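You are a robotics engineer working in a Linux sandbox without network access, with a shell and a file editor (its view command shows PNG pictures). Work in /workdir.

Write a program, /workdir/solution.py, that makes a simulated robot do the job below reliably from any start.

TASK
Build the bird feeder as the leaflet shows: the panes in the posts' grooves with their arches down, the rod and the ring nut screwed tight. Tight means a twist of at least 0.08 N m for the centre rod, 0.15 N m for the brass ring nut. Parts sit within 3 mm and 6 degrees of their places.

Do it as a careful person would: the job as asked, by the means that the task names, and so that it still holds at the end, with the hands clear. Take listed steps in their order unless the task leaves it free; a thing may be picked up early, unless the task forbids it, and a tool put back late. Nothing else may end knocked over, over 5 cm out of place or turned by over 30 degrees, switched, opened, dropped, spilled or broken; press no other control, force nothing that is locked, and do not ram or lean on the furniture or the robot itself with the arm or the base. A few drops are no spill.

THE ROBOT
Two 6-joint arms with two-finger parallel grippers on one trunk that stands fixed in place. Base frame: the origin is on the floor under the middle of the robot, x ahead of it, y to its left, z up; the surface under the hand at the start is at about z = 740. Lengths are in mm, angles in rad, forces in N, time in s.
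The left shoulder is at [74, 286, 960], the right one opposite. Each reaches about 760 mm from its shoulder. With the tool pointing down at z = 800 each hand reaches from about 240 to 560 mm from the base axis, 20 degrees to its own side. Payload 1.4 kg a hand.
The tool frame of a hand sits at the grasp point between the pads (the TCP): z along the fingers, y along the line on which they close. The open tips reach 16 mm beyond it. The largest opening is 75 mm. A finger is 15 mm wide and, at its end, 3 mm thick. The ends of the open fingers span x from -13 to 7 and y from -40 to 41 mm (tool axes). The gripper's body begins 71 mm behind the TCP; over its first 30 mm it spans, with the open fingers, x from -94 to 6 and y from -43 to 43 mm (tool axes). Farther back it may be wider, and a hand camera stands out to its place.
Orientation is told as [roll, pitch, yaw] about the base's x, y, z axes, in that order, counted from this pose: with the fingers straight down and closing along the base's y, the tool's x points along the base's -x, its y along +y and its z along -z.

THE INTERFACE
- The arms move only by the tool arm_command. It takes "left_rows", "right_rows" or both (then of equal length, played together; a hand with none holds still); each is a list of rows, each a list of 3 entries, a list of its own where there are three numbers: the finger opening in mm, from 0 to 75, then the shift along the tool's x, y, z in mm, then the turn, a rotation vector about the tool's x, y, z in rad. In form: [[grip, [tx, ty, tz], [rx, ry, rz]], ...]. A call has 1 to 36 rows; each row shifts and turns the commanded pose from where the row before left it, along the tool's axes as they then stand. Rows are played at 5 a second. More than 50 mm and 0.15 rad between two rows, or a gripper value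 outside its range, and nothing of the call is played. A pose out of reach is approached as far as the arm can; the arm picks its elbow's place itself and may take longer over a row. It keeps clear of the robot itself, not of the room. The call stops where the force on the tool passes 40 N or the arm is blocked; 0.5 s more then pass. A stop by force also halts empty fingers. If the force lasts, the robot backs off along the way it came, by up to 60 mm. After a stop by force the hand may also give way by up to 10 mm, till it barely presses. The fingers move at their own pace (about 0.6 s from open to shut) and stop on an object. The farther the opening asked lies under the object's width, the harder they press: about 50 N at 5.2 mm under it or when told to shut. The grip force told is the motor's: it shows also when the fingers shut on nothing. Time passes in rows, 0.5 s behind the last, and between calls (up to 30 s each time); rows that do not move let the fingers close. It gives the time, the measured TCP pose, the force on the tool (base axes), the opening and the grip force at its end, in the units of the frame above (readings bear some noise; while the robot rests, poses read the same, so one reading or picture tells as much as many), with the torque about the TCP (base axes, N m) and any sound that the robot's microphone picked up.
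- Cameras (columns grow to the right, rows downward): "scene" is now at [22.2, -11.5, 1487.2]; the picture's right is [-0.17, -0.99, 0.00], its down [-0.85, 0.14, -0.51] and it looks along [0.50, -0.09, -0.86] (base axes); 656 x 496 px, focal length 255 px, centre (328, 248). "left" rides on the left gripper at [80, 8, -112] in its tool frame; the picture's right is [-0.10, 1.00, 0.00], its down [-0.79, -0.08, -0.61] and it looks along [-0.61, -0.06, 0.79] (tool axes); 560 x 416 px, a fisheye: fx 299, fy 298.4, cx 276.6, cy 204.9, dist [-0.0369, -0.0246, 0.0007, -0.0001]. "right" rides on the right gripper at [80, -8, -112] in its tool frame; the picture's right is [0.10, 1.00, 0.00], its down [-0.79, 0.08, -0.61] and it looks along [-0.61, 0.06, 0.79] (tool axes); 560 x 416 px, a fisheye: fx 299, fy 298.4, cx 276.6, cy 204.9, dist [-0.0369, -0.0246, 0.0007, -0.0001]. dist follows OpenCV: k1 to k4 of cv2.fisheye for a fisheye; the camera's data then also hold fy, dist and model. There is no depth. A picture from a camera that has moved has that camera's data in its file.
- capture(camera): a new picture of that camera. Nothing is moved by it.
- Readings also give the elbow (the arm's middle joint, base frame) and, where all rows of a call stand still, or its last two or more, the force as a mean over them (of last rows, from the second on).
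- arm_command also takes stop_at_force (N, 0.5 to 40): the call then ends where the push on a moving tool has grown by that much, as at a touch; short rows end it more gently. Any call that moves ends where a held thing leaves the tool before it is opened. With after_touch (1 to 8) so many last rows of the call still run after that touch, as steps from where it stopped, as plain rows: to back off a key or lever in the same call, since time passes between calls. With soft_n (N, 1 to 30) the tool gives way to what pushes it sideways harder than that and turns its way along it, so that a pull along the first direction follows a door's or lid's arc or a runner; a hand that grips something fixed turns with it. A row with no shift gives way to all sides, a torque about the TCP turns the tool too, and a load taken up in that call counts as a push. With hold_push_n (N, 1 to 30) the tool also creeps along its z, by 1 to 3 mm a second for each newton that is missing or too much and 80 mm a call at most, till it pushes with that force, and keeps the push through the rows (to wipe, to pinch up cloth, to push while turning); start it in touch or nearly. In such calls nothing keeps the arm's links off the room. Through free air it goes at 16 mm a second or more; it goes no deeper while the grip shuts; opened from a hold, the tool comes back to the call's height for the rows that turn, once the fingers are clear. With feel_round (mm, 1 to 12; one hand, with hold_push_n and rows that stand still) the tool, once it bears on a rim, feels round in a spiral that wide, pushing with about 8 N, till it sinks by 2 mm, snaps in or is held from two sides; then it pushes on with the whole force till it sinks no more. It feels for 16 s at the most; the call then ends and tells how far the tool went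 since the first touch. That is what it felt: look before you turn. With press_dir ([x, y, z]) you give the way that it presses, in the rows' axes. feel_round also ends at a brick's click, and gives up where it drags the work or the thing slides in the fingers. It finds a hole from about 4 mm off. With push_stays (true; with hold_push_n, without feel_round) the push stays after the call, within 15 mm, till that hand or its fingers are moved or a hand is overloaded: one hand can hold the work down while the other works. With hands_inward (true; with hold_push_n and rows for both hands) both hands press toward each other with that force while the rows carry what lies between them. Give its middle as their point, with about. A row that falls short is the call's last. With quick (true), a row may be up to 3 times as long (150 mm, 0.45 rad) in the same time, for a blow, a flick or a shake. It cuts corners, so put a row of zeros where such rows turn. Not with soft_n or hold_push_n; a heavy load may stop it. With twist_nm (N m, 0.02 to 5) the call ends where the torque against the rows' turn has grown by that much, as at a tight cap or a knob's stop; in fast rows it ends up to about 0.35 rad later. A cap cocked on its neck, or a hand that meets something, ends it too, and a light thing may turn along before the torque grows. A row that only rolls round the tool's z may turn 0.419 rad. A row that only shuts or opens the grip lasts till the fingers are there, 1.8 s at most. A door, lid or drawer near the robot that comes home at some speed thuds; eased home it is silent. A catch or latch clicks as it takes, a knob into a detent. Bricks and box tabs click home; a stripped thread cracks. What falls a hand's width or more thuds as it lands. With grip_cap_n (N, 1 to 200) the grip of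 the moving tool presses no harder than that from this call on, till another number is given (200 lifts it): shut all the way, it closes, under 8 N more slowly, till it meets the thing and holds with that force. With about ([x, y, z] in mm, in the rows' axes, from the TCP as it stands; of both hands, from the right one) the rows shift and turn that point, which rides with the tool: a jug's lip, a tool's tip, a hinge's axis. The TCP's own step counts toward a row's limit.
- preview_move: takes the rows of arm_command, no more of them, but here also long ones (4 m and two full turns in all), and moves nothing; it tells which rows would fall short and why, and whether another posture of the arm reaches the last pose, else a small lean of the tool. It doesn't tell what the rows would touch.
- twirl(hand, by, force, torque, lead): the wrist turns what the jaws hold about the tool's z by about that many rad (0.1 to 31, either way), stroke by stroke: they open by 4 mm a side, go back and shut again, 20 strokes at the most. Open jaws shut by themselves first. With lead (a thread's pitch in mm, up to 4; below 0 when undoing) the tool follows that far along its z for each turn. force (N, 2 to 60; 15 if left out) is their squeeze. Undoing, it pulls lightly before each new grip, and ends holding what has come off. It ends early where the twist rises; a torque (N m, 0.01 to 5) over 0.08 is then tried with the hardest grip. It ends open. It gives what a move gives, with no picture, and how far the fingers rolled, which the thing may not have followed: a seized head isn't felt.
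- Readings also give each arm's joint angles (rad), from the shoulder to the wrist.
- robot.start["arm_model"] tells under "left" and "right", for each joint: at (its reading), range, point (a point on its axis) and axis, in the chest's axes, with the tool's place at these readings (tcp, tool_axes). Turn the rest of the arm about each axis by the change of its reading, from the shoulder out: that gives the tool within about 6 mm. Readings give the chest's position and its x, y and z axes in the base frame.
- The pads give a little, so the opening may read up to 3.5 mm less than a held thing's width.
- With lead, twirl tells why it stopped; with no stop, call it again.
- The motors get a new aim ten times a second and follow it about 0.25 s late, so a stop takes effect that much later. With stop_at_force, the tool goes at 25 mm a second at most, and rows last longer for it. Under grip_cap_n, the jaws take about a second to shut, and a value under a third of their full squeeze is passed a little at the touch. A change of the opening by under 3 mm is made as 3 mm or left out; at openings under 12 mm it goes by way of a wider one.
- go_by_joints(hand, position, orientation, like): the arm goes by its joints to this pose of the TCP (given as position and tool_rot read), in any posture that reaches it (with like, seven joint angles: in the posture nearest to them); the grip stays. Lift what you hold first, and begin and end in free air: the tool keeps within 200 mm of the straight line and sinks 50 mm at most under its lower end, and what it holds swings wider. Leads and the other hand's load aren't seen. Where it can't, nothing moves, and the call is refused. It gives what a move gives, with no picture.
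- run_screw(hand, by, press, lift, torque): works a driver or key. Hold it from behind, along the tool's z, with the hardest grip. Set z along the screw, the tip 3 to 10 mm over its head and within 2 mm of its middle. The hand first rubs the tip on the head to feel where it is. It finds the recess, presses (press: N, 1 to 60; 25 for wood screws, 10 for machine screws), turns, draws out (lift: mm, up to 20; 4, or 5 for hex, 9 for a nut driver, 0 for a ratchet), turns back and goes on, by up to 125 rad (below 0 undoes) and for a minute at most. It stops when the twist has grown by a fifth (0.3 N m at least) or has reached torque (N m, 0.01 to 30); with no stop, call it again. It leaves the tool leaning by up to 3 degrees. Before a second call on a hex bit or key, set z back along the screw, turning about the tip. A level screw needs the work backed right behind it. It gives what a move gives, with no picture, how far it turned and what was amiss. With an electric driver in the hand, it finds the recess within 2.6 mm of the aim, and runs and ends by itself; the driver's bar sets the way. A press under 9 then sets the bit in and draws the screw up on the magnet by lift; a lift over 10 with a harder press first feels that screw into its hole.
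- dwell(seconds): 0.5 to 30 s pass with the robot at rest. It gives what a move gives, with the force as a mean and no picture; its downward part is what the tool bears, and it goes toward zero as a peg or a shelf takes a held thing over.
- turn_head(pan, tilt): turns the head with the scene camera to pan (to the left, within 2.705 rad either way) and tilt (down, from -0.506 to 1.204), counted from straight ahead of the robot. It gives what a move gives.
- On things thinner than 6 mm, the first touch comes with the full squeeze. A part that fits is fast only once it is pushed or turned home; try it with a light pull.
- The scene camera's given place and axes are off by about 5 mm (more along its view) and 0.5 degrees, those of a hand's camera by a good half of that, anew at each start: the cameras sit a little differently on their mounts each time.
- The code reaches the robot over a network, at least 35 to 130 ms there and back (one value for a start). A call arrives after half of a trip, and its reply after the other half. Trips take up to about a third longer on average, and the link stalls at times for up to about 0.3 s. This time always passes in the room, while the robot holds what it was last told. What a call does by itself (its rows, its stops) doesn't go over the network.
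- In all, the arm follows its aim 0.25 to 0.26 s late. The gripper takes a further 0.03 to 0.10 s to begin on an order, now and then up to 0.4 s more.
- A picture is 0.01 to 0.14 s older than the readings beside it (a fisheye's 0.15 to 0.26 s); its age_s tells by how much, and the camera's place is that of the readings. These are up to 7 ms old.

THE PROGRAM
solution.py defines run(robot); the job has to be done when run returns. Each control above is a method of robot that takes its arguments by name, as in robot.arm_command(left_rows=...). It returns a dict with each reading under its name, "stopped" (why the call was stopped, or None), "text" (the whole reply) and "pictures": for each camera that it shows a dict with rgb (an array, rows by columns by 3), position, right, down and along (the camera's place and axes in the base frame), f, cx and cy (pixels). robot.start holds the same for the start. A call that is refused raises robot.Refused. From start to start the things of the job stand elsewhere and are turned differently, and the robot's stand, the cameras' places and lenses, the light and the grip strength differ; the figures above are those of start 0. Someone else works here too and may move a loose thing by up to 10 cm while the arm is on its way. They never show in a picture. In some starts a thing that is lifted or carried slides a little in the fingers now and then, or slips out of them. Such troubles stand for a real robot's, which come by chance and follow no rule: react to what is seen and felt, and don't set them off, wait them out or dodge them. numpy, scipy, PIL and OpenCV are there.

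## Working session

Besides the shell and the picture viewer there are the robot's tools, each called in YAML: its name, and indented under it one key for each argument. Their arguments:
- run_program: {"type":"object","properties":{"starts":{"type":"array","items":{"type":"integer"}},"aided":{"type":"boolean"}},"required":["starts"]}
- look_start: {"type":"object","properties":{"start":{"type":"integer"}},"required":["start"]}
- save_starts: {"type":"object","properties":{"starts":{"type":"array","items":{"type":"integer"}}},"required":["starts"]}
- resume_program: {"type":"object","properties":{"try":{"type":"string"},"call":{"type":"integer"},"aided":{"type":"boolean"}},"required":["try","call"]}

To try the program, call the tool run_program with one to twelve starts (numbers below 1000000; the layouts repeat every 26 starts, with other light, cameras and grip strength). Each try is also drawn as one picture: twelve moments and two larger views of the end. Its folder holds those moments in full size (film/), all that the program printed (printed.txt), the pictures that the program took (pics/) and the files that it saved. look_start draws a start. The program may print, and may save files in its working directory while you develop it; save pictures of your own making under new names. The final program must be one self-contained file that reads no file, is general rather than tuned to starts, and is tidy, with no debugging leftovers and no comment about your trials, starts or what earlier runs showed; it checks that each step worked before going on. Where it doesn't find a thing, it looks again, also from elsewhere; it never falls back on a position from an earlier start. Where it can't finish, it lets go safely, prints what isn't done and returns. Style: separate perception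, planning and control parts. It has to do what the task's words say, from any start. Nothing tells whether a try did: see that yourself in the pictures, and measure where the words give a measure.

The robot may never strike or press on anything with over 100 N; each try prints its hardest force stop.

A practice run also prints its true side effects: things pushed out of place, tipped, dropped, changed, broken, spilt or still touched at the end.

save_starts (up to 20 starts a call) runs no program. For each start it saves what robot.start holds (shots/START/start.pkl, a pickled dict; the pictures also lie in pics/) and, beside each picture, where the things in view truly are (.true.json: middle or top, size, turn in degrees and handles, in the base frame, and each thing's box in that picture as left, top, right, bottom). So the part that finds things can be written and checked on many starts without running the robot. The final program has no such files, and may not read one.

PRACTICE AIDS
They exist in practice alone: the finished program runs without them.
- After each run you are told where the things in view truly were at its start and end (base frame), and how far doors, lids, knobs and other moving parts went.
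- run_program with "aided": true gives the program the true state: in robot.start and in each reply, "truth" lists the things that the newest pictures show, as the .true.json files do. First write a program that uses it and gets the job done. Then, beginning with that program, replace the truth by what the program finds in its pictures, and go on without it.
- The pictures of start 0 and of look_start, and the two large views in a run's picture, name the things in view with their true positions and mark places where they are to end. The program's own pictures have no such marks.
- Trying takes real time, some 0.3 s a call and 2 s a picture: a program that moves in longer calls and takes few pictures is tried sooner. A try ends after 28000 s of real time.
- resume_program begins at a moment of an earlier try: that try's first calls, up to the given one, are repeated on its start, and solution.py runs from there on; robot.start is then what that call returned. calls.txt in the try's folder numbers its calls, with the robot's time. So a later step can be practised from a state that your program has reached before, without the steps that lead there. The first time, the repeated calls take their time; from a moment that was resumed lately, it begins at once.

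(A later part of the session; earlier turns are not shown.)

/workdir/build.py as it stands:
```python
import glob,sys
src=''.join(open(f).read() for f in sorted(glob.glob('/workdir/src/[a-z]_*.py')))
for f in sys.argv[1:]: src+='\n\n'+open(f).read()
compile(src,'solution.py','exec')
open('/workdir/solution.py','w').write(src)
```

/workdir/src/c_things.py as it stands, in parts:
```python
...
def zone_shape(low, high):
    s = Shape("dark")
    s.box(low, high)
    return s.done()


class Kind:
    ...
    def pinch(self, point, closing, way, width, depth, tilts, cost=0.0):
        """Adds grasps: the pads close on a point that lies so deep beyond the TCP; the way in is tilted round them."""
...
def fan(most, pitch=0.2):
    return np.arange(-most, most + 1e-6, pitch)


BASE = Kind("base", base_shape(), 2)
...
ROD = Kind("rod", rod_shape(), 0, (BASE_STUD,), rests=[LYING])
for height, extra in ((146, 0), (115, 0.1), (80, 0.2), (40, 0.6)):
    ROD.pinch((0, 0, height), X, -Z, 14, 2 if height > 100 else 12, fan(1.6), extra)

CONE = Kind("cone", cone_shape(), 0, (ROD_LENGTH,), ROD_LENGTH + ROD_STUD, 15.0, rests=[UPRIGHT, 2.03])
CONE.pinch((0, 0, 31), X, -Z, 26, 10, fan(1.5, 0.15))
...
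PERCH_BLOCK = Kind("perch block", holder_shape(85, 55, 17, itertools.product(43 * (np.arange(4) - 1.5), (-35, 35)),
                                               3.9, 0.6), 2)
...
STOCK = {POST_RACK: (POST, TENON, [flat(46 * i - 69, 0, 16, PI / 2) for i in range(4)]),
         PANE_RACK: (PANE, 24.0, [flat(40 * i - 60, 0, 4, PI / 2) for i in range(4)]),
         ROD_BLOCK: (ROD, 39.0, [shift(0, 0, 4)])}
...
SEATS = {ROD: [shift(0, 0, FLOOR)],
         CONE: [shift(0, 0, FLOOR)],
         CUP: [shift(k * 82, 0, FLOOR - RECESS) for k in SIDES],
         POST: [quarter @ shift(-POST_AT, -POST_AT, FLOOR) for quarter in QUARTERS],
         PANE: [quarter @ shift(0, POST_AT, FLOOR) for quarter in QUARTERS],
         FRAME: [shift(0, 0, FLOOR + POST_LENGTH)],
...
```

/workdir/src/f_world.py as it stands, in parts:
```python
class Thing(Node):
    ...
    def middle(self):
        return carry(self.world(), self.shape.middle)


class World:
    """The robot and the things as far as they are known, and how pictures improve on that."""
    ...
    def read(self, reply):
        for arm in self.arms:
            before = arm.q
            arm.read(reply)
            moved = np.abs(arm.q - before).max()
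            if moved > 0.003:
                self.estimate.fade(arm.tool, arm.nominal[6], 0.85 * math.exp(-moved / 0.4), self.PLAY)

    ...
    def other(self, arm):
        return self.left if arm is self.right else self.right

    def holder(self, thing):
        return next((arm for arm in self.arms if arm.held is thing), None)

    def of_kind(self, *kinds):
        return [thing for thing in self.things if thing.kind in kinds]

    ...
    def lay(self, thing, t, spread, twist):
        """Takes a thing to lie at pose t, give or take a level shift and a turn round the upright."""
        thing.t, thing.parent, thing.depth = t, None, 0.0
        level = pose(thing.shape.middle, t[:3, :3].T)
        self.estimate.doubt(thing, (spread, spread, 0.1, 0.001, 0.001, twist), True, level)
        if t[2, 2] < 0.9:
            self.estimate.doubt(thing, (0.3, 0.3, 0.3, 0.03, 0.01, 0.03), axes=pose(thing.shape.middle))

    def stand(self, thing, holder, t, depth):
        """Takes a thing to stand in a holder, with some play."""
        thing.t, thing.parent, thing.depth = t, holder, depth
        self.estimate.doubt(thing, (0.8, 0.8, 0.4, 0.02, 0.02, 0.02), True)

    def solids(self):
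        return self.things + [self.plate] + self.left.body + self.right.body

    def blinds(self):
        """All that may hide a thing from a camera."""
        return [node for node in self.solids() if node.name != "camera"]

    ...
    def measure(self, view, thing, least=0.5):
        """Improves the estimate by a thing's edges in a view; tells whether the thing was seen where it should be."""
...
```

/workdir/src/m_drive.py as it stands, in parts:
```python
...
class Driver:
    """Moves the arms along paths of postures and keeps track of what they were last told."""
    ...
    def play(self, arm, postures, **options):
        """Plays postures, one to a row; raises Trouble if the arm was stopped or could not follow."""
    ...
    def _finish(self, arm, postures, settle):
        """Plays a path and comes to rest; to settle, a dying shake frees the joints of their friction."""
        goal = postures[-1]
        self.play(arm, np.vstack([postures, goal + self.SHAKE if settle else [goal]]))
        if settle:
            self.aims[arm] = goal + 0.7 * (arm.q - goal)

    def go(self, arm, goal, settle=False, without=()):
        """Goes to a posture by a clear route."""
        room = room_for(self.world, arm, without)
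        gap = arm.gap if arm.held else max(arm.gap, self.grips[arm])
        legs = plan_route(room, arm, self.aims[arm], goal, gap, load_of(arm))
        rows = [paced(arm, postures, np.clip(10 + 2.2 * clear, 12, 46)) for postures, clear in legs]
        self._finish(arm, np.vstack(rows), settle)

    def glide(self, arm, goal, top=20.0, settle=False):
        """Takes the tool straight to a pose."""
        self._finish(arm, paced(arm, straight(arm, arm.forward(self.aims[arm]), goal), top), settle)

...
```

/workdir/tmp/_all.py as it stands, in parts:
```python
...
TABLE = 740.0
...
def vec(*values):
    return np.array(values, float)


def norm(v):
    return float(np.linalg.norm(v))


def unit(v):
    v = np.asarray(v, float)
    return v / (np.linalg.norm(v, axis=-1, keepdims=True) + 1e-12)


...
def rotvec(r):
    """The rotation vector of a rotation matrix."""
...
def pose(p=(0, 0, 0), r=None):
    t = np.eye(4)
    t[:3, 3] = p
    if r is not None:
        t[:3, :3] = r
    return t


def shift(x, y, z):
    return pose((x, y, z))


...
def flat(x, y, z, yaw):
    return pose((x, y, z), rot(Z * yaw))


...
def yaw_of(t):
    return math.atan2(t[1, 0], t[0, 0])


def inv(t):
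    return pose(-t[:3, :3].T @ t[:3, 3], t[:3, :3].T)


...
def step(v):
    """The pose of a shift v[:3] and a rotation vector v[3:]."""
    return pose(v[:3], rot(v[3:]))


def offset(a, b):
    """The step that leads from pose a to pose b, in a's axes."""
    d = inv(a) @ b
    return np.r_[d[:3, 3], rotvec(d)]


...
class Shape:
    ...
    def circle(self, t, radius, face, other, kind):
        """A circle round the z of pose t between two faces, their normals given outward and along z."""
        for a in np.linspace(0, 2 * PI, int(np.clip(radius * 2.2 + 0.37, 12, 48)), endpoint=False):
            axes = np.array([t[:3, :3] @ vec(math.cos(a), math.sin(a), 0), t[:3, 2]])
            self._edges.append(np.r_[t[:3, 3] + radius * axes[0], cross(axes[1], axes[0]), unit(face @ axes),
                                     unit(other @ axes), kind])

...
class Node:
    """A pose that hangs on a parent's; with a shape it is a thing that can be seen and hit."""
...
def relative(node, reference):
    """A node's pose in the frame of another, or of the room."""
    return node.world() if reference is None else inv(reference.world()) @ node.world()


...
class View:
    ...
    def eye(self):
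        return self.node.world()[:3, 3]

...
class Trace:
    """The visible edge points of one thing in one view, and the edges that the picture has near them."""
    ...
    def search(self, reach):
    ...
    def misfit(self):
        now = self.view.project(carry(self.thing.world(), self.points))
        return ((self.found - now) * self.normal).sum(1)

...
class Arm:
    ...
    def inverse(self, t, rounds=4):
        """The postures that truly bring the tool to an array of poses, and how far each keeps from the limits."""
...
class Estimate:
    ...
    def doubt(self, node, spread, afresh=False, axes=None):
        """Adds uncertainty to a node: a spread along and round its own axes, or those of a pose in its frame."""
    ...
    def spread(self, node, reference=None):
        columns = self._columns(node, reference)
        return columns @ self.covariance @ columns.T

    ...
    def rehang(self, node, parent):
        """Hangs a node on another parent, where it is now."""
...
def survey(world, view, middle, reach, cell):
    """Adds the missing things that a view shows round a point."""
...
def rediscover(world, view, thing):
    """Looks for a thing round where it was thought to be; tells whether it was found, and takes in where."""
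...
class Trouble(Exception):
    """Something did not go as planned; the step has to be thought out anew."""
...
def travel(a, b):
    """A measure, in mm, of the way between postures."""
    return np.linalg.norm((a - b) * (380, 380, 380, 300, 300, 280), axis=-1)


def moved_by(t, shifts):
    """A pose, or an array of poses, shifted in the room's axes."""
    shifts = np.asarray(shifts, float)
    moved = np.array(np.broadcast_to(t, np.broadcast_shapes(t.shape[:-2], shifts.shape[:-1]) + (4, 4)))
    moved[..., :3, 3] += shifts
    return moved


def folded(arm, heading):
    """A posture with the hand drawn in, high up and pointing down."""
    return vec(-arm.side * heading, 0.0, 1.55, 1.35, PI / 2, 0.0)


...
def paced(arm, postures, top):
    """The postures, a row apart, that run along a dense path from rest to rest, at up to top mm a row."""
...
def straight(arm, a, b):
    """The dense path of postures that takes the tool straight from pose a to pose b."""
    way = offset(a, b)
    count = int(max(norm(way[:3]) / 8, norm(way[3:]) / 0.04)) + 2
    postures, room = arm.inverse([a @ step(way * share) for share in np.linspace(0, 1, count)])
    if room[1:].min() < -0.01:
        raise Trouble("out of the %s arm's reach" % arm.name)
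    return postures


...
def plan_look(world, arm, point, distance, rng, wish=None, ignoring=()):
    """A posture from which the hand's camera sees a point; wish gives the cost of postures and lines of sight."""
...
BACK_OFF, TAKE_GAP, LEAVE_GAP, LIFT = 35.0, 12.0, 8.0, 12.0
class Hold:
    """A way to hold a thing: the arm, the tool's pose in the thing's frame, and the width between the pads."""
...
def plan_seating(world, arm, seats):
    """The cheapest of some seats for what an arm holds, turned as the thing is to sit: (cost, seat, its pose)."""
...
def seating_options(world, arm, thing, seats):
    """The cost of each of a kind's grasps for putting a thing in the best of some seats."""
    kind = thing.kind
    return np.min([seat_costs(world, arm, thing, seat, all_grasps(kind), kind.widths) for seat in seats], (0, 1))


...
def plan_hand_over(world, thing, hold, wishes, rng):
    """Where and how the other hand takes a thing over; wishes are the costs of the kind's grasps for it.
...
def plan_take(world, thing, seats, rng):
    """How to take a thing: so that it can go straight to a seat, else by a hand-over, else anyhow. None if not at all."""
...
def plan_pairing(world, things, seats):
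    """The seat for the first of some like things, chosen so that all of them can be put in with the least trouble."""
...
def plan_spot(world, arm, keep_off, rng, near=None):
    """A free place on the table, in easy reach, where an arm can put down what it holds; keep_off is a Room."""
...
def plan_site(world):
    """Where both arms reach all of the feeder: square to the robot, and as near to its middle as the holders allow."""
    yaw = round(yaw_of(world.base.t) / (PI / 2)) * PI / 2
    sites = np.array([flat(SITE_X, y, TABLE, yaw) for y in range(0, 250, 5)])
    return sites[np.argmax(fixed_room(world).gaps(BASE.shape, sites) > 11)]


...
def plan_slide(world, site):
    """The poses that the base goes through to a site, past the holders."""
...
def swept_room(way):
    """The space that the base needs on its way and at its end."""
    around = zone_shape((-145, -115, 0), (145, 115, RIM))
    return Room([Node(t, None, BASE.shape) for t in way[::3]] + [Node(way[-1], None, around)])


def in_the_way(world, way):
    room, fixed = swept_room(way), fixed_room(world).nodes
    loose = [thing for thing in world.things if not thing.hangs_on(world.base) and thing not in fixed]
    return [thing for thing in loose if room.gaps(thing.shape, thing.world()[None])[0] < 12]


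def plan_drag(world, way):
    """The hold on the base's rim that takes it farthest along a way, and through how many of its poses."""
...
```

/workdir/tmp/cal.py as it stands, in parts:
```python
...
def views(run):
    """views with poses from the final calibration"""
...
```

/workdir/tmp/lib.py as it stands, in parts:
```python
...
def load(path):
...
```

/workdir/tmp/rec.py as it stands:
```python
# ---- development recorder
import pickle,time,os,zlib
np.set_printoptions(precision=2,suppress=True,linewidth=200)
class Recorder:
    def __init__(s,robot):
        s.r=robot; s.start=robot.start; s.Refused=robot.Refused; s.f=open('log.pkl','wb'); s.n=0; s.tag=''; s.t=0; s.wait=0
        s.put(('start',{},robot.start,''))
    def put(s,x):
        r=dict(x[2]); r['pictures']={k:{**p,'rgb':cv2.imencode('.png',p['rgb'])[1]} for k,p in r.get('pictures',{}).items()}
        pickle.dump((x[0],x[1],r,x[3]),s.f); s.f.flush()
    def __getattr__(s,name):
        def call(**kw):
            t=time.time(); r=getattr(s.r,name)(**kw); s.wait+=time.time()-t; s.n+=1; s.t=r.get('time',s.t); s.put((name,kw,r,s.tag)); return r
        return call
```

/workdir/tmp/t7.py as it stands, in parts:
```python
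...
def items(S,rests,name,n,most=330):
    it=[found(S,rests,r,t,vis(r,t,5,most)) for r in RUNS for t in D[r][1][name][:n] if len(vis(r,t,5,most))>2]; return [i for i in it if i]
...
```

```bash
cd /workdir && python3 - <<'E'
p='src/m_drive.py'; s=open(p).read()
a=s.index('    def glide(self')
s=s[:a]+'''    def _led(self, arm, postures):
        """Postures to ask for so that the joints, which lag by their friction, go through the given ones."""
        steps = np.diff(np.vstack([arm.q, postures]), axis=0)
        lead, led = np.clip(self.aims[arm] - arm.q, -self.DRAG, self.DRAG), []
        for q, change in zip(postures, steps):
            lead = np.clip(lead + 6 * change, -self.DRAG, self.DRAG)
            led.append(q + lead)
        return np.array(led)

    def follow(self, arm, postures, top, push=None, **options):
        """Goes along a dense path of postures, pushing with some force on what is in the way."""
        rows = self._led(arm, paced(arm, postures, top))
        if push is not None:
            rows += [arm.jacobian(q).T @ np.r_[push / 1000, 0, 0, 0] / arm.STIFFNESS for q in rows]
        self.play(arm, np.vstack([rows, rows[-1]]), **options)

    def glide(self, arm, goal, top=20.0, push=None, settle=False):
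        """Takes the tool straight to a pose."""
        postures = straight(arm, arm.tool.world(), goal)
        if settle:
            self._finish(arm, paced(arm, postures, top), True)
        else:
            self.follow(arm, postures, top, push)

    def effort(self, arm):
        """The force (N) and the torque round the TCP (N m) that an arm exerts, told by how its joints give."""
        jacobian = arm.jacobian(arm.q) / vec(1000, 1000, 1000, 1, 1, 1)[:, None]
        return np.linalg.solve(jacobian.T, arm.STIFFNESS * (self.aims[arm] - arm.q))

    def grip(self, arm, opening, force=200.0):
        self.grips[arm] = float(np.clip(opening, 0, 75))
        self.play(arm, [self.aims[arm]], grip_cap_n=force)

    def turn_head(self, pan, tilt):
        self.world.read(self.robot.turn_head(pan=pan, tilt=tilt))

    def look(self, name):
        return self.world.view(name, self.robot.capture(camera=name)["pictures"][name])
'''
open(p,'w').write(s)
p='src/f_world.py'; s=open(p).read()
s=s.replace('''    def solids(self):
''','''    def grasped(self, hold, thing):
        """Takes in that a hand has shut on a thing: the pads have centred it and turned it square to them."""
        self.estimate.rehang(thing, hold.arm.tool)
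        slip = offset(hold.grasp, inv(thing.t)) * (1, 0, 1, 0, 1, 0)
        thing.t = inv(hold.grasp @ step(slip))
        self.estimate.doubt(thing, (1.2, 0.6, 1.2, 0.02, 0.04, 0.03), True, inv(thing.t))
        hold.arm.held = thing

    def released(self, arm, parent, spread):
        """Takes in that a hand has let go of its thing, which now rests on a parent."""
        thing, arm.held = arm.held, None
        self.estimate.rehang(thing, parent)
        self.estimate.doubt(thing, spread)

    def unsure(self, node, reference=None):
        """How far a node may be from where it is thought to be."""
        return math.sqrt(np.linalg.eigvalsh(self.estimate.spread(node, reference)[:3, :3])[-1])

    def solids(self):
''')
open(p,'w').write(s)
E
cat > src/n_skills.py <<'E'


# ======================================================================================================================
# Control: looking, taking and putting down
# ======================================================================================================================

def posture_for(arm, tool):
    q, margin = arm.inverse(tool)
    if margin < 0:
        raise Trouble("out of the %s arm's reach" % arm.name)
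    return q


class Hands:
    """The skills that move things about."""

    def __init__(self, robot):
        self.world = World(robot.start)
        self.driver = Driver(robot, self.world)
        self.rng = np.random.default_rng(0)

    def park(self, arm, heading=1.0):
        goal = folded(arm, heading * arm.side)
        if arm.q[0] > goal[0] + 0.05 or np.abs(arm.q - goal)[1:].max() > 0.05:
            self.driver.go(arm, goal)

    def make_room(self, arm):
        self.park(self.world.other(arm))

    def glance(self, arm):
        """A picture of a hand's camera, and the holders and the base that it shows; they correct the arm's errors."""
        view = self.driver.look(arm.name)
        return view, [mark for mark in self.world.of_kind(BASE, PERCH_BLOCK, *STOCK) if self.world.measure(view, mark)]

    def look_at(self, arm, point, distance, ignoring=(), wish=None):
        self.driver.go(arm, plan_look(self.world, arm, point, distance, self.rng, wish, ignoring))
        return self.glance(arm)

    def look_round(self, arm, thing, distances, point=None):
        """Looks at a thing from one side after another; yields each view and the marks seen in it."""
        sights = []

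        def wish(postures, sight):
            return travel(postures, arm.q) / 1500 + 0.5 * sight[:, 2] + sum(
                2 * np.exp(-2 * ((sight - before) ** 2).sum(1)) for before in sights)

        self.make_room(arm)
        for distance in distances:
            aim = thing.middle() if point is None else point
            view, marks = self.look_at(arm, aim, distance, [thing, thing.parent], wish)
            sights.append(unit(aim - view.eye()))
            yield view, marks

    def nearer_arm(self, point):
        return min(self.world.arms, key=lambda arm: norm(point - arm.foot))

    def find(self, thing, arm=None):
        """Makes sure where a thing is; one that isn't there any more is forgotten."""
        world, size = self.world, thing.shape.radius
        arm = arm or self.nearer_arm(thing.middle())
        for view, _ in self.look_round(arm, thing, (160 + size, 220 + size, 260 + size)):
            if (thing.parent and world.measure(view, thing)) or rediscover(world, view, thing):
                return
        if thing.kind is not BASE:
            world.things.remove(thing)
        raise Trouble("the %s isn't where it was" % thing.name)

    def close_on(self, hold, thing):
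        """Brings a hand to a thing, with a last look from close by, and shuts it."""
        world, driver, arm = self.world, self.driver, hold.arm
        back = shift(0, 0, -BACK_OFF)
        driver.grips[arm] = min(hold.width + TAKE_GAP, 75.0)
        driver.go(arm, posture_for(arm, thing.world() @ hold.grasp @ back))
        view, marks = self.glance(arm)
        if thing not in marks and not world.measure(view, thing):
            world.estimate.doubt(thing, (5, 5, 5, 0.03, 0.03, 0.03))
            raise Trouble("the %s wasn't seen in front of the fingers" % thing.name)
        driver.glide(arm, thing.world() @ hold.grasp @ back @ back_on(0.4))
        driver.glide(arm, thing.world() @ hold.grasp, 8)
        driver.grip(arm, 0, thing.kind.squeeze)
        if not -5 < arm.gap - hold.width < 3 or arm.gap < 0.8:
            gap = arm.gap
            self.let_go(arm, hold.width)
            world.estimate.doubt(thing, (5, 5, 5, 0.03, 0.03, 0.03))
            raise Trouble("the fingers shut to %.0f mm on the %s" % (gap, thing.name))

    def let_go(self, arm, width, gap=LEAVE_GAP):
        self.driver.grip(arm, width + gap)
        self.driver.glide(arm, arm.tool.world() @ shift(0, 0, -BACK_OFF))

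    def check_held(self, arm):
        """Measures how the thing sits in a hand."""
        view, _ = self.glance(arm)
        return self.world.measure(view, arm.held, 0.4)

    def take(self, hold, thing):
        arm = hold.arm
        self.make_room(arm)
        self.close_on(hold, thing)
        self.world.grasped(hold, thing)
        self.driver.glide(arm, moved_by(arm.tool.world(), (thing.depth + LIFT) * Z), 8)
        self.check_held(arm)

    def hand_over(self, giver, posture, hold):
        thing, width = giver.held, giver.gap + 1
        self.make_room(giver)
        self.driver.go(giver, posture)
        self.close_on(hold, thing)
        giver.held = None
        self.world.grasped(hold, thing)
        self.let_go(giver, width)
        self.check_held(hold.arm)

    def put_down(self, arm, t):
        thing, width = arm.held, arm.gap + 1
        self.make_room(arm)
        self.driver.go(arm, posture_for(arm, moved_by(t, 25 * Z) @ inv(thing.t)))
        self.driver.glide(arm, moved_by(t, -1.5 * Z) @ inv(thing.t), 6)
        arm.held = None
        self.world.lay(thing, t, 2.5, 0.05)
        self.let_go(arm, width, 14)

    def drag(self, hold, way):
        """Slides the base through some poses."""
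        world, arm, base = self.world, hold.arm, self.world.base
        self.make_room(arm)
        self.close_on(hold, base)
        grasp = relative(arm.tool, base)
        try:
            self.driver.follow(arm, arm.inverse(way @ grasp)[0], 8)
        finally:
            t = arm.tool.world() @ inv(grasp)
            world.lay(base, flat(*t[:2, 3], TABLE, yaw_of(t)), 4.0, 0.05)
        self.driver.follow(arm, np.array([arm.q, arm.q]), 8)
        self.let_go(arm, hold.width)


def back_on(share):
    return shift(0, 0, share * BACK_OFF)
E
cat > src/o_fit.py <<'E'


# ======================================================================================================================
# Control: fitting and screwing
# ======================================================================================================================

class Fitter:
    """Puts the thing that an arm holds into its seat; goal is its pose there, in the base's frame."""

    TRIES = [(0, 0), (0, 0), (1.3, 0), (-1.3, 0), (0, 1.3), (0, -1.3)]

    def __init__(self, hands, arm, goal):
        self.hands, self.world, self.driver = hands, hands.world, hands.driver
        self.arm, self.thing, self.goal = arm, arm.held, goal

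    def tool(self, height, aside=(0, 0)):
        return self.world.base.world() @ self.goal @ shift(*aside, height) @ inv(self.thing.t)

    def error(self):
        return offset(self.goal, relative(self.thing, self.world.base))

    def sight(self):
        """Measures the thing against the base."""
        view, marks = self.hands.glance(self.arm)
        return self.world.measure(view, self.thing, 0.4) and self.world.base in marks

    def align(self, height, aside=(0, 0)):
        for _ in range(4):
            self.driver.glide(self.arm, self.tool(height, aside), 8)
            if norm(self.error()[:2] - aside) < 0.5:
                break

    def approach(self):
        self.hands.make_room(self.arm)
        self.driver.go(self.arm, posture_for(self.arm, self.tool(self.thing.kind.entry + LIFT)), True)
        self.sight()

    def get_past(self, catch):
        for aside in self.TRIES:
            self.align(catch + 2.5, aside)
            self.driver.glide(self.arm, self.tool(catch - 7, aside), 4)
            if self.error()[2] < catch - 3.5:
                return
            self.sight()
        raise Trouble("the %s doesn't go in" % self.thing.name)

    def lower(self):
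        kind = self.thing.kind
        for catch in kind.catches:
            self.get_past(catch)
        self.driver.glide(self.arm, self.tool(kind.fall or -2), 8)
        if self.error()[2] > kind.fall + 2.5:
            raise Trouble("the %s stays too high" % self.thing.name)

    def leave(self):
        thing, base = self.thing, self.world.base
        self.arm.held = None
        self.world.stand(thing, base, self.goal, thing.kind.entry)
        self.world.estimate.doubt(base, (0.4, 0.4, 0, 0, 0, 0.003))
        self.hands.let_go(self.arm, self.arm.gap + 1)
        view, _ = self.hands.glance(self.arm)
        return self.world.measure(view, thing, 0.4)
E
cat > src/p_job.py <<'E'


# ======================================================================================================================
# The job
# ======================================================================================================================

class Job:
    def __init__(self, robot):
        self.hands = Hands(robot)
        self.world, self.driver, self.rng = self.hands.world, self.hands.driver, self.hands.rng

    def look_over_table(self):
        for arm in self.world.arms:
            self.hands.park(arm, 1.6)
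        self.driver.turn_head(0.0, 1.05)
        survey(self.world, self.driver.look("scene"), vec(500, 0, TABLE), 1000, 2.5)

    def begin(self):
        world = self.world
        world.zones = [Node(pose(), None, zone_shape((200, -1000, TABLE), (1400, 1000, 900)), "zone")]
        self.look_over_table()
        for arm in world.arms:
            for _ in self.hands.look_round(arm, world.base, (280, 240, 170, 170)):
                pass

    def take(self, thing, seats):
        world = self.world
        if world.unsure(thing) > 4:
            hold = plan_take(world, thing, [], self.rng)
            self.hands.find(thing, hold and hold.arm)
        hold = plan_take(world, thing, seats, self.rng)
        if hold is None:
            raise Trouble("the %s is out of reach" % thing.name)
        self.hands.take(hold, thing)
        return hold.arm

    def place_base(self):
        world = self.world
        site = plan_site(world)
        for _ in range(12):
            error = offset(site, world.base.t)
            if norm(error[:2]) < 8 and abs(error[5]) < 0.07:
                return
            way = plan_slide(world, site)
            things = in_the_way(world, way)
            if things:
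                arm = self.take(things[0], [])
                self.hands.put_down(arm, plan_spot(world, arm, swept_room(way), self.rng))
            else:
                hold, count = plan_drag(world, way)
                self.hands.drag(hold, way[:count])
                self.hands.find(world.base, hold.arm)

    def free_seats(self, kind):
        return [seat for seat in SEATS[kind] if not any(thing.seat is seat for thing in self.world.things)]

    def bring(self, kind):
        """Gets a thing of a kind into a hand that can put it into a free seat; gives that arm, the seat, and the goal."""
        world, seats = self.world, self.free_seats(kind)
        things = sorted((thing for thing in world.of_kind(kind) if thing.seat is None),
                        key=lambda thing: (not world.holder(thing), thing.middle()[0]))
        thing = things[0]
        arm = world.holder(thing)
        wanted = [plan_pairing(world, things, seats)] if len(seats) > 1 and not arm else seats
        arm = arm or self.take(thing, wanted)
        for _ in range(3):
            cost, seat, goal = plan_seating(world, arm, wanted)
            if np.isfinite(cost):
                return arm, seat, goal
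            taker = world.other(arm)
            wishes = np.minimum(seating_options(world, taker, thing, wanted), 20)
            over = plan_hand_over(world, thing, Hold(arm, inv(thing.t), arm.gap), wishes, self.rng)
            if over is None:
                break
            self.hands.hand_over(arm, *over[1:])
            arm = taker
        raise Trouble("no way to the seat for the " + thing.name)

    def install(self, kind):
        arm, seat, goal = self.bring(kind)
        fitter = Fitter(self.hands, arm, goal)
        fitter.approach()
        fitter.lower()
        fitter.leave()
        fitter.thing.seat = seat
E
cat > tmp/dev.py <<'E'
# ---- development tail: logging, overlays, checkpoints
import traceback,json,sys
LOG=open('dev.txt','w'); DEPTH=[0]; REC=[None]
def log(*a):
    r=REC[0]; print(f'{r.n:4d} {r.t:6.1f}',' '*DEPTH[0],*a,file=LOG,flush=True)
def short(x):
    if isinstance(x,(Arm,Thing,Kind)): return x.name
    if isinstance(x,Hold): return f'{x.arm.name}{x.grasp[:3,3].round()}z{x.grasp[:3,2].round(2)}'
    if isinstance(x,np.ndarray): return str(x[:3,3].round(1)) if x.shape==(4,4) else str(x.round(2)) if x.size<=6 else f'<{len(x)}>'
    if isinstance(x,(float,np.floating)): return f'{x:.2f}'
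    if isinstance(x,(tuple,list)): return '('+','.join(map(short,x))+')'
    if isinstance(x,(int,str,bool,np.bool_,type(None))): return str(x)
    return '.'
def traced(cls,name,after=None):
    f=getattr(cls,name)
    def g(self,*a,**k):
        log(name,*map(short,a)); DEPTH[0]+=1
        try: r=f(self,*a,**k)
        except Trouble as e:
            if not getattr(e,'told',0): log('TROUBLE',e); e.told=1
            raise
        finally: DEPTH[0]-=1
        if after: after(self,r,*a)
        return r
    setattr(cls,name,g)
os.makedirs('dv',exist_ok=True)
def flush_view():
    if not CUR: return
    im,n=CUR.pop(); cv2.imwrite(f'dv/{n:04d}.jpg',im,[cv2.IMWRITE_JPEG_QUALITY,88])
CUR=[]
_look=Driver.look
def look(self,name):
    flush_view(); v=_look(self,name); im=cv2.resize(v.rgb.astype(np.uint8)[:,:,::-1],None,fx=1.5,fy=1.5,interpolation=cv2.INTER_CUBIC); CUR.append((im,REC[0].n)); return v
Driver.look=look
_try=World.try_fit
def try_fit(self,views,thing):
    r=_try(self,views,thing)
    if REC[0].n:
        old=thing.t; thing.t=old@step(r[2][3]); tr=Trace(views[0],thing,self.blinds()); tr.search(2)
        if len(tr.points)>(40 if thing.kind.shape.colour=='wood' else 0):
            log(f' fit {thing.name} n{len(tr.points)} sh{r[0]:.2f} su{r[1]:.0f} d{r[2][3][:3].round(1)}{(r[2][3][3:]*1000).round()}')
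        if CUR:
            for u,o in zip(tr.pixels,(np.abs(tr.misfit())<1)&(tr.strength>0)): cv2.circle(CUR[0][0],tuple(np.rint(((u+.5)*1.5-.5)*16).astype(int)),12,((0,255,0) if r[0]>.45 else (0,255,255)) if o else (0,0,255),-1,cv2.LINE_AA,4)
        thing.t=old
    return r
World.try_fit=try_fit
def globs():
    g={}
    for k,v in globals().items():
        if isinstance(v,Kind): g[id(v)]=(k,); g[id(v.shape)]=(k,'shape')
    for k,v in SEATS.items():
        for i,s in enumerate(v): g[id(s)]=(g[id(k)][0],i)
    return g
def save(job,tag):
    g=globs(); g[id(job.driver.robot)]=('robot',)
    class P(pickle.Pickler):
        def persistent_id(s,o):
            if isinstance(o,type) and o.__module__==Job.__module__: return ('cls',o.__name__)
            return g.get(id(o))
    r=job.driver.reply; job.driver.reply=None
    with open(f'cp{REC[0].n:04d}.pkl','wb') as f: P(f).dump(job)
    job.driver.reply=r; log('CHECKPOINT',tag)
def restore(path,robot):
    class U(pickle.Unpickler):
        def persistent_load(s,k):
            if k[0]=='robot': return robot
            if k[0]=='cls': return globals()[k[1]]
            o=globals()[k[0]]
            return o if len(k)==1 else o.shape if k[1]=='shape' else SEATS[o][k[1]]
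    return U(open(path,'rb')).load()
def st(arm,d): return f'{arm.name} tcp{arm.tool.world()[:3,3].round(1)} gap{arm.gap:.1f} eff{d.effort(arm).round(2)}'
for n in 'find close_on take hand_over put_down drag let_go'.split(): traced(Hands,n)
for n in 'approach get_past lower leave sight'.split(): traced(Fitter,n,lambda s,r,*a: log(' ->',short(r),'err',s.error()[:3].round(1),(s.error()[3:]*1000).round()))
for n in 'place_base bring install'.split(): traced(Job,n)
_glide=Driver.glide
def glide(self,arm,goal,*a,**k):
    _glide(self,arm,goal,*a,**k); t=arm.tool.world(); log(' glide off',(t[:3,3]-goal[:3,3]).round(1),(rotvec(t[:3,:3]@goal[:3,:3].T)*1000).round(),'eff',self.effort(arm).round(2))
Driver.glide=glide
_grip=Driver.grip
def grip(self,arm,*a,**k):
    _grip(self,arm,*a,**k); log(' grip',a,st(arm,self),'F',self.reply[arm.name+'_grip_force'])
Driver.grip=grip
def start_job(robot):
    REC[0]=robot=Recorder(robot)
    if robot.start.get('time',0)>0 or 'arm_model' not in robot.start:
        path,n=open('/workdir/tmp/resume.txt').read().split(); robot.n=int(n)
        return restore(f'/workdir/runs/{path}/cp{int(n):04d}.pkl',robot),True
    return Job(robot),False
def run(robot):
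    job,resumed=start_job(robot)
    try: script(job,resumed)
    except Exception: s=traceback.format_exc(); log(s); print(s[-500:])
    flush_view(); r=REC[0]; print('calls',r.n,'sim',round(r.t),'wait',round(r.wait),'cpu',round(time.process_time()))
E
cat > tmp/x1.py <<'E'
def script(job,resumed):
    job.begin(); save(job,'begun')
    job.place_base(); save(job,'base')
    arm,seat,goal=job.bring(ROD); f=Fitter(job.hands,arm,goal); f.approach(); f.align(13); job.f=f; save(job,'rod over stud')
E
python3 - <<'E'
p='/workdir/src/c_things.py'; s=open(p).read()
s=s.replace("    ROD.pinch((0, 0, height), X, -Z, 14, 2 if height > 100 else 12, fan(1.6), extra)\n","    ROD.pinch((0, 0, height), X, -Z, 14, 2 if height > 100 else 12, fan(1.6), extra)\nROD.costs += 1.5 * np.arccos(-ROD.grasps[:, 2, 2])\n")
open(p,'w').write(s)
E
python3 build.py tmp/rec.py tmp/dev.py tmp/x1.py
```

```text
(no output)
```

run_program:
  starts: [0,1,8]

```text
start 0: the program ran to its end; ended at 302 s after 162 calls; force stops 0; side effects: feeder rod is still touched; picture: runs/009_start0/film.png
truly, at the start (base frame, mm): feeder base middle [517.0, 55.0, 759.0], turned -100.0 degrees; seed cone middle [285.0, -484.0, 759.0], turned 143.0 degrees; grooved post middle [416.0, -266.0, 806.0], turned 90.0 degrees; feeder pane middle [414.0, -364.0, 793.0], turned -90.0 degrees; green perch middle [686.0, -289.0, 745.0], turned 102.0 degrees; grooved post middle [462.0, -266.0, 806.0], turned 90.0 degrees; feeder pane middle [454.0, -364.0, 793.0], turned -90.0 degrees; green perch middle [231.0, -294.0, 745.0], turned 18.0 degrees; grooved post middle [508.0, -266.0, 806.0], turned 90.0 degrees; feeder pane middle [494.0, -364.0, 793.0], turned -90.0 degrees; green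 perch middle [690.0, -180.0, 745.0], turned 140.0 degrees; grooved post middle [554.0, -266.0, 806.0], turned 90.0 degrees; feeder pane middle [534.0, -364.0, 793.0], turned -90.0 degrees; green perch middle [294.0, -57.0, 745.0], turned -169.0 degrees; top frame middle [324.0, 230.0, 746.0], turned 100.0 degrees; blue water cup middle [692.0, 36.0, 757.0], turned -84.0 degrees
truly, at the end (base frame, mm): feeder base middle [325.0, 31.0, 759.0], turned -90.0 degrees; seed cone middle [285.0, -484.0, 759.0], turned 143.0 degrees; grooved post middle [416.0, -266.0, 806.0], turned 90.0 degrees; feeder pane middle [414.0, -364.0, 793.0], turned -90.0 degrees; green perch middle [686.0, -289.0, 745.0], turned 102.0 degrees; grooved post middle [462.0, -266.0, 806.0], turned 90.0 degrees; feeder pane middle [454.0, -364.0, 793.0], turned -90.0 degrees; green perch middle [231.0, -294.0, 745.0], turned 18.0 degrees; grooved post middle [508.0, -266.0, 806.0], turned 90.0 degrees; feeder pane middle [494.0, -364.0, 793.0], turned -90.0 degrees; green perch middle [690.0, -180.0, 745.0], turned 140.0 degrees; grooved post middle [554.0, -266.0, 806.0], turned 90.0 degrees; feeder pane middle [534.0, -364.0, 793.0], turned -90.0 degrees; green perch middle [441.0, 332.0, 745.0], turned 120.0 degrees; top frame middle [345.0, 273.0, 746.0], turned 81.0 degrees; blue water cup middle [692.0, 36.0, 757.0], turned -84.0 degrees
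calls 162 sim 302 wait 251 cpu 12

start 1: the program ran to its end; ended at 116 s after 59 calls; force stops 0; side effects: none; picture: runs/009_start1/film.png
truly, at the start (base frame, mm): feeder base middle [413.0, 183.0, 759.0], turned 0.0 degrees; seed cone middle [665.0, -224.0, 759.0], turned -14.0 degrees; grooved post middle [416.0, -166.0, 806.0], turned 90.0 degrees; feeder pane middle [414.0, -264.0, 793.0], turned -90.0 degrees; green perch middle [305.0, -29.0, 745.0], turned -133.0 degrees; grooved post middle [462.0, -166.0, 806.0], turned 90.0 degrees; feeder pane middle [454.0, -264.0, 793.0], turned -90.0 degrees; green perch middle [671.0, -7.0, 745.0], turned 70.0 degrees; grooved post middle [508.0, -166.0, 806.0], turned 90.0 degrees; feeder pane middle [494.0, -264.0, 793.0], turned -90.0 degrees; green perch middle [657.0, 110.0, 745.0], turned -16.0 degrees; grooved post middle [554.0, -166.0, 806.0], turned 90.0 degrees; feeder pane middle [534.0, -264.0, 793.0], turned -90.0 degrees; green perch middle [344.0, -161.0, 745.0], turned 71.0 degrees; top frame middle [354.0, 378.0, 746.0], turned 70.0 degrees; blue water cup middle [676.0, 174.0, 757.0], turned -79.0 degrees
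truly, at the end (base frame, mm): feeder base middle [337.0, 100.0, 759.0], turned 0.0 degrees; seed cone middle [665.0, -224.0, 759.0], turned -14.0 degrees; grooved post middle [416.0, -166.0, 806.0], turned 90.0 degrees; feeder pane middle [414.0, -264.0, 793.0], turned -90.0 degrees; green perch middle [283.0, -86.0, 745.0], turned -59.0 degrees; grooved post middle [462.0, -166.0, 806.0], turned 90.0 degrees; feeder pane middle [454.0, -264.0, 793.0], turned -90.0 degrees; green perch middle [671.0, -7.0, 745.0], turned 70.0 degrees; grooved post middle [508.0, -166.0, 806.0], turned 90.0 degrees; feeder pane middle [494.0, -264.0, 793.0], turned -90.0 degrees; green perch middle [657.0, 110.0, 745.0], turned -16.0 degrees; grooved post middle [554.0, -166.0, 806.0], turned 90.0 degrees; feeder pane middle [534.0, -264.0, 793.0], turned -90.0 degrees; green perch middle [344.0, -161.0, 745.0], turned 71.0 degrees; top frame middle [354.0, 378.0, 746.0], turned 70.0 degrees; blue water cup middle [676.0, 174.0, 757.0], turned -79.0 degrees
~~~~~~~~~~~~^^^^^^^^^^^^^^^^^^^
  File "solution.py", line 2310, in g
    try: r=f(self,*a,**k)
           ~^^^^^^^^^^^^^
  File "solution.py", line 2115, in drag
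    self.close_on(hold, base)
    ~~~~~~~~~~~~~^^^^^^^^^^^^
  File "solution.py", line 2310, in g
    try: r=f(self,*a,**k)
           ~^^^^^^^^^^^^^
  File "solution.py", line 2065, in close_on
    raise Trouble("the %s wasn't seen in front of the fingers" % thing.name)
<run_path>.Trouble: the base wasn't seen in front of the fingers

calls 59 sim 116 wait 100 cpu 8

start 8: the program ran to its end; ended at 115 s after 51 calls; force stops 0; side effects: feeder base is still touched; picture: runs/009_start8/film.png
truly, at the start (base frame, mm): feeder base middle [431.0, -68.0, 759.0], turned -174.0 degrees; seed cone middle [316.0, -578.0, 759.0], turned 11.0 degrees; grooved post middle [416.0, -366.0, 806.0], turned 90.0 degrees; feeder pane middle [414.0, -464.0, 793.0], turned -90.0 degrees; green perch middle [421.0, -262.0, 764.0], turned -90.0 degrees; grooved post middle [462.0, -366.0, 806.0], turned 90.0 degrees; feeder pane middle [454.0, -464.0, 793.0], turned -90.0 degrees; green perch middle [324.0, -437.0, 745.0], turned 32.0 degrees; grooved post middle [508.0, -366.0, 806.0], turned 90.0 degrees; feeder pane middle [494.0, -464.0, 793.0], turned -90.0 degrees; green perch middle [650.0, -188.0, 745.0], turned 35.0 degrees; grooved post middle [554.0, -366.0, 806.0], turned 90.0 degrees; feeder pane middle [534.0, -464.0, 793.0], turned -90.0 degrees; green perch middle [342.0, -283.0, 745.0], turned 105.0 degrees; top frame middle [463.0, 133.0, 746.0], turned -75.0 degrees; blue water cup middle [570.0, 254.0, 757.0], turned 99.0 degrees
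truly, at the end (base frame, mm): feeder base middle [334.0, -7.0, 759.0], turned -180.0 degrees; seed cone middle [316.0, -578.0, 759.0], turned 11.0 degrees; grooved post middle [416.0, -366.0, 806.0], turned 90.0 degrees; feeder pane middle [414.0, -464.0, 793.0], turned -90.0 degrees; green perch middle [421.0, -262.0, 764.0], turned -90.0 degrees; grooved post middle [462.0, -366.0, 806.0], turned 90.0 degrees; feeder pane middle [454.0, -464.0, 793.0], turned -90.0 degrees; green perch middle [324.0, -437.0, 745.0], turned 32.0 degrees; grooved post middle [508.0, -366.0, 806.0], turned 90.0 degrees; feeder pane middle [494.0, -464.0, 793.0], turned -90.0 degrees; green perch middle [650.0, -188.0, 745.0], turned 35.0 degrees; grooved post middle [554.0, -366.0, 806.0], turned 90.0 degrees; feeder pane middle [534.0, -464.0, 793.0], turned -90.0 degrees; green perch middle [342.0, -283.0, 745.0], turned 105.0 degrees; top frame middle [452.0, 199.0, 746.0], turned 77.0 degrees; blue water cup middle [570.0, 254.0, 757.0], turned 99.0 degrees
.py", line 2118, in drag
    self.driver.follow(arm, arm.inverse(way @ grasp)[0], 8)
    ~~~~~~~~~~~~~~~~~~^^^^^^^^^^^^^^^^^^^^^^^^^^^^^^^^^^^^^
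  File "solution.py", line 1965, in follow
    self.play(arm, np.vstack([rows, rows[-1]]), **options)
    ~~~~~~~~~^^^^^^^^^^^^^^^^^^^^^^^^^^^^^^^^^^^^^^^^^^^^^
  File "solution.py", line 1934, in play
    raise Trouble("the %s arm stopped: %s" % (arm.name, self.reply["stopped"] or short.group()))
<run_path>.Trouble: the right arm stopped: out of reach

calls 51 sim 115 wait 97 cpu 6
```

```bash
cd /workdir/runs && cut -c1-150 009_start0/dev.txt | sed -n '1,60p;175,300p'
```

```text
   4    9.9   fit post rack n47 sh0.85 su0 d[-0.9  1.   1.9][-1. -0. 22.]
   4    9.9   fit pane rack n55 sh0.90 su1 d[-3.7  6.4  3.9][ -1.  -0. -33.]
   4    9.9   fit base n423 sh0.97 su3 d[-3.   5.2  3.7][ 6. -7. 14.]
   4    9.9   fit perch block n198 sh0.96 su1 d[ 3.1 -2.1 -0.2][  0.  -1. -49.]
   4    9.9   fit frame n204 sh0.97 su0 d[-2.  -5.8 -0.1][ -0.   0. -23.]
   4    9.9   fit roof n166 sh0.90 su10 d[ 0.7 -7.2 -3.8][-7.  4. -4.]
   6   16.9   fit post rack n55 sh0.89 su1 d[-11.5  -5.2   5.2][-22.  14. -13.]
   6   16.9   fit base n379 sh0.96 su1 d[ 1.4 -1.1  1.5][ 6. -2. -5.]
   6   16.9   fit perch block n194 sh0.97 su1 d[-0.  -0.3  0. ][-1. -0. -2.]
   8   20.3   fit base n398 sh0.83 su3 d[-0.5 -0.3  1.3][10. -4.  2.]
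   8   20.3   fit perch block n63 sh0.91 su0 d[ 0.  -0.1  0. ][ 0.  1. -0.]
  10   26.7   fit base n376 sh0.81 su10 d[ 3.2  0.5 -0.4][ 2. -5.  2.]
  10   26.7   fit perch block n44 sh0.72 su0 d[-0.   0.  -0.2][0. 1. 0.]
  12   29.4   fit base n296 sh0.85 su8 d[-1.5  0.5 -0.7][-1.  1. -2.]
  12   29.4   fit perch block n72 sh0.91 su1 d[ 0.1  0.1 -0.1][-0.  0. -0.]
  15   41.2   fit base n393 sh0.93 su4 d[-1.5 12.7  6.3][ 12. -19.  -4.]
  15   41.2   fit perch block n115 sh0.92 su2 d[-0.1  0.  -0.4][ 2. -1. -0.]
  17   44.4   fit post rack n53 sh0.90 su6 d[-4.4  3.  -4.5][ 14. -10.  -5.]
  17   44.4   fit base n383 sh0.83 su2 d[ 0.6 -0.2  1.7][-1. -5. -1.]
  17   44.4   fit perch block n138 sh0.93 su2 d[-0.2 -0.   0.2][-1. -0. -2.]
  19   50.6   fit base n153 sh0.57 su7 d[-1.5 -1.4  0.6][-6. -2. -2.]
  21   53.5   fit base n371 sh0.90 su8 d[1.6 1.1 0.5][-2. -3. -0.]
  21   53.5  CHECKPOINT begun
  21   53.5  place_base
  21   53.5   take left[44.  2. 20.]z[ 0.  0. -1.] frame
  22   60.0    close_on left[44.  2. 20.]z[ 0.  0. -1.] frame
  24   64.9      fit base n147 sh0.90 su10 d[-2.2  2.5 -2. ][ 5.  0. -3.]
  24   64.9      fit frame n183 sh0.86 su4 d[0.5 0.6 0.2][ 1.  2. -7.]
  25   66.4      glide off [ 0.1 -0.3  0.7] [ 2. -1.  0.] eff [ 0.2  -0.31 -1.79  0.12  0.03 -0.03]
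  26   67.9      glide off [-0.2 -0.   0.3] [3. 2. 0.] eff [-0.71  1.38 -1.48 -0.24 -0.24 -0.05]
  27   69.0      grip (0, 200.0) left tcp[367.7 240.  760. ] gap27.2 eff[-1.13  1.52 -1.6  -0.27 -0.36 -0.06] F 50.0
  28   70.2     glide off [ 1.1  0.2 -1.3] [2. 6. 2.] eff [-6.74  2.55  2.72 -0.74 -1.69 -0.29]
  29   70.2     fit base n149 sh0.89 su8 d[ 0.9  0.1 -1.3][ 3. -1.  2.]
  29   70.2     fit frame n150 sh0.89 su0 d[ 0.   0.2 -0.5][ 2.  2. -1.]
  29   70.2   put_down left [346.3 274.9 740. ]
  31   74.8     glide off [ 0.3 -0.   1.5] [-4. -2.  1.] eff [ 1.7  -0.44 -2.69  0.26  0.34  0.07]
  31   74.8    let_go left 28.20 14
  32   75.8      grip (42.2,) left tcp[390.6 270.  759.8] gap42.2 eff[-0.93  0.15 -1.83  0.05 -0.3  -0.04] F 0.1
  33   77.3      glide off [0.2 0.5 0.7] [0. 0. 2.] eff [-0.62  0.6   0.79 -0.15 -0.16 -0.05]
  33   77.3   find perch left
  35   80.5     fit post rack n56 sh0.90 su6 d[-0.4  1.8 -2.6][3. 3. 3.]
  35   80.5     fit perch block n179 sh0.96 su1 d[-0.1  0.2  0.2][ 1. -1.  0.]
  35   80.5     fit perch n110 sh0.86 su1 d[-0.  -0.1  0.8][-24. -16.  16.]
  35   80.5     fit perch n110 sh0.86 su1 d[-0.  -0.1  0.8][-24. -16.  16.]
  35   80.5   take left[ 2. 13. 20.]z[-0. -1. -0.] perch
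  35   80.5    close_on left[ 2. 13. 20.]z[-0. -1. -0.] perch
  37   85.5      fit post rack n50 sh0.89 su8 d[ 1.4  1.4 -0.6][0. 3. 4.]
  37   85.5      fit perch block n77 sh0.93 su1 d[ 0.2  0.2 -0.1][0. 1. 1.]
  37   85.5      fit perch n97 sh0.88 su2 d[-0.   0.4  0.2][4. 2. 0.]
  38   87.0      glide off [0.9 2.1 0.8] [ 3. -1.  4.] eff [ 2.55 -3.28 -1.22  0.73  0.69 -0.14]
  39   88.4      glide off [-0.5  0.7  0.9] [ 0.  4. -4.] eff [-0.63 -0.36 -1.33  0.01 -0.1   0.02]
  40   89.5      grip (0, 200.0) left tcp[290.2 -43.  759.1] gap10.5 eff[ 1.64 -2.54 -0.87  0.59  0.46 -0.09] F 49.8
  41   90.9     glide off [ 1.6 -0.   0.7] [3. 3. 3.] eff [-7.08  7.8   0.57 -1.99 -1.75  0.35]
  42   90.9     fit post rack n50 sh0.88 su1 d[-0.1 -0.2  0. ][-1.  2.  0.]
  42   90.9     fit perch block n82 sh0.93 su1 d[0.2 0.  0. ][0. 1. 0.]
  42   90.9     fit perch n54 sh0.83 su3 d[2.1 0.3 0.2][ 2.  2. 16.]
  42   90.9   put_down left [434.2 332.9 745.2]
  44   98.8     glide off [ 0.7 -1.4  3.8] [ 2. -4.  3.] eff [ 1.39  1.58 -3.04 -0.17  0.27 -0.  ]
  44   98.8    let_go left 11.50 14
  45   99.9      grip (25.5,) left tcp[451.3 342.3 759.6] gap25.5 eff[-2.29  0.93 -2.47 -0.04 -0.66 -0.13] F 0.2
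 134  253.5      grip (0, 200.0) left tcp[244.6 -15.6 783.8] gap13.9 eff[ 1.31 -4.35 -0.97  1.02  0.39  0.05] F 49.4
 136  255.9    let_go left 14.00
 137  256.9      grip (np.float64(22.0),) left tcp[243.5 -16.1 783.9] gap21.8 eff[ 1.34 -3.87 -0.22  0.95  0.42  0.06] F 0.1
 138  258.4      glide off [ 0.1  1.4 -0.8] [ 1. -1.  1.] eff [ 2.35 -4.22  1.92  1.    0.61  0.11]
 138  258.4   find base left
 140  260.6     fit post rack n48 sh0.89 su0 d[-0.1 -0.1 -0.1][ 0.  0. -0.]
 140  260.6     fit base n369 sh0.97 su1 d[ 1.2 -0.5  0.3][-1. -2.  2.]
 140  260.6     fit perch block n184 sh0.95 su1 d[-0.3 -0.  -0.1][ 0.  0. -1.]
 140  260.6     fit base n369 sh0.97 su2 d[ 2.2 -2.4  0. ][-1. -1. -7.]
 140  260.6     fit base n369 sh0.97 su2 d[ 2.2 -2.4  0. ][-1. -1. -7.]
 140  260.6   drag left[-53.  83.  44.]z[-0.  0. -1.] <2>
 140  260.6    close_on left[-53.  83.  44.]z[-0.  0. -1.] base
 142  263.3      fit post rack n43 sh0.82 su2 d[ 0.4  0.7 -0.5][0. 1. 2.]
 142  263.3      fit base n205 sh0.91 su6 d[ 0.5 -0.8  0.2][ 1. -0.  2.]
 142  263.3      fit perch block n177 sh0.96 su2 d[0.3 0.3 0.1][0. 1. 1.]
 143  264.8      glide off [1.9 1.8 1. ] [ 2. -1.  2.] eff [ 0.43 -1.82 -1.39  0.42  0.14  0.06]
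 144  266.2      glide off [ 0.6 -0.1  1.2] [ 3. -1.  3.] eff [-2.19  2.91 -1.7  -0.75 -0.5  -0.11]
 145  267.3      grip (0, 200.0) left tcp[244.4 -18.1 783.5] gap13.9 eff[ 0.74 -2.52 -0.79  0.63  0.23  0.06] F 50.1
 147  269.6    let_go left 14.00
 148  270.9      grip (np.float64(22.0),) left tcp[241.5 -19.5 783.5] gap21.8 eff[ 0.05 -2.28 -0.64  0.55  0.12  0.01] F 0.0
 149  272.4      glide off [ 0.   1.8 -0.1] [3. 2. 1.] eff [ 1.16 -1.87  1.25  0.4   0.27  0.05]
 149  272.4   find base left
 151  274.6     fit post rack n53 sh0.86 su3 d[-0.5  0.5 -1.2][1. 2. 0.]
 151  274.6     fit base n362 sh0.97 su1 d[ 0.5 -1.2 -0.3][-1. -1.  1.]
 151  274.6     fit perch block n185 sh0.96 su2 d[-0.5 -0.1 -0.1][ 0.  1. -0.]
 151  274.6     fit base n362 sh0.98 su1 d[ 0.8 -1.1 -0.1][-1. -1. -8.]
 151  274.6     fit base n362 sh0.98 su1 d[ 0.8 -1.1 -0.1][-1. -1. -8.]
 151  274.6  CHECKPOINT base
 151  274.6  bring rod
 151  274.6   take right[ -1.  -2. 148.]z[ 0.  0. -1.] rod
 152  281.0    close_on right[ -1.  -2. 148.]z[ 0.  0. -1.] rod
 154  286.5      fit rod block n44 sh0.86 su11 d[-1.3  4.4  0.6][-2.  0. 42.]
 154  286.5      fit rod n86 sh0.92 su1 d[-0.1 -0.5  0.6][-8.  3. -0.]
 155  288.0      glide off [-0.6 -0.2 -0.1] [ 3.  3. -3.] eff [-4.32  2.55 -1.26 -0.66 -1.1   0.24]
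 156  289.5      glide off [0.7 0.3 0.9] [ 1. -2.  3.] eff [-0.    0.57 -1.57 -0.21 -0.02 -0.01]
 157  290.9      grip (0, 200.0) right tcp[ 417.7 -462.9  893.1] gap12.6 eff[-0.2   0.14 -1.65 -0.15 -0.07  0.01] F 49.9
 158  293.2     glide off [-0.8 -0.5 -2.9] [ 2.  7. -5.] eff [-0.79  0.67  1.98 -0.05 -0.18  0.08]
 159  293.2     fit pane rack n44 sh0.88 su4 d[ 0.3 -1.4 -0.1][-2. -0. -2.]
 159  293.2     fit rod block n43 sh0.88 su1 d[-0.3 -0.1  0.3][-1. -0. -1.]
 159  293.2     fit rod n86 sh0.80 su2 d[ 0.6 -0.6  1. ][-8. -8.  1.]
 159  293.2  approach
 160  300.6   sight
 161  300.6     fit base n400 sh0.97 su1 d[-0.1 -0.3 -0.1][ 0.  1. -3.]
 161  300.6     fit rod n86 sh0.79 su3 d[-0.1  0.4 -0.5][-4.  0.  0.]
 161  300.6    -> True err [-2.4  2.  18.3] [2. 8. 0.]
 161  300.6   -> None err [-2.4  2.  18.3] [2. 8. 0.]
 162  301.9   glide off [ 0.7 -0.1 -0.4] [ 3.  3. -2.] eff [ 0.15  0.31 -0.76 -0.1  -0.02 -0.02]
 162  301.9  CHECKPOINT rod over stud
```

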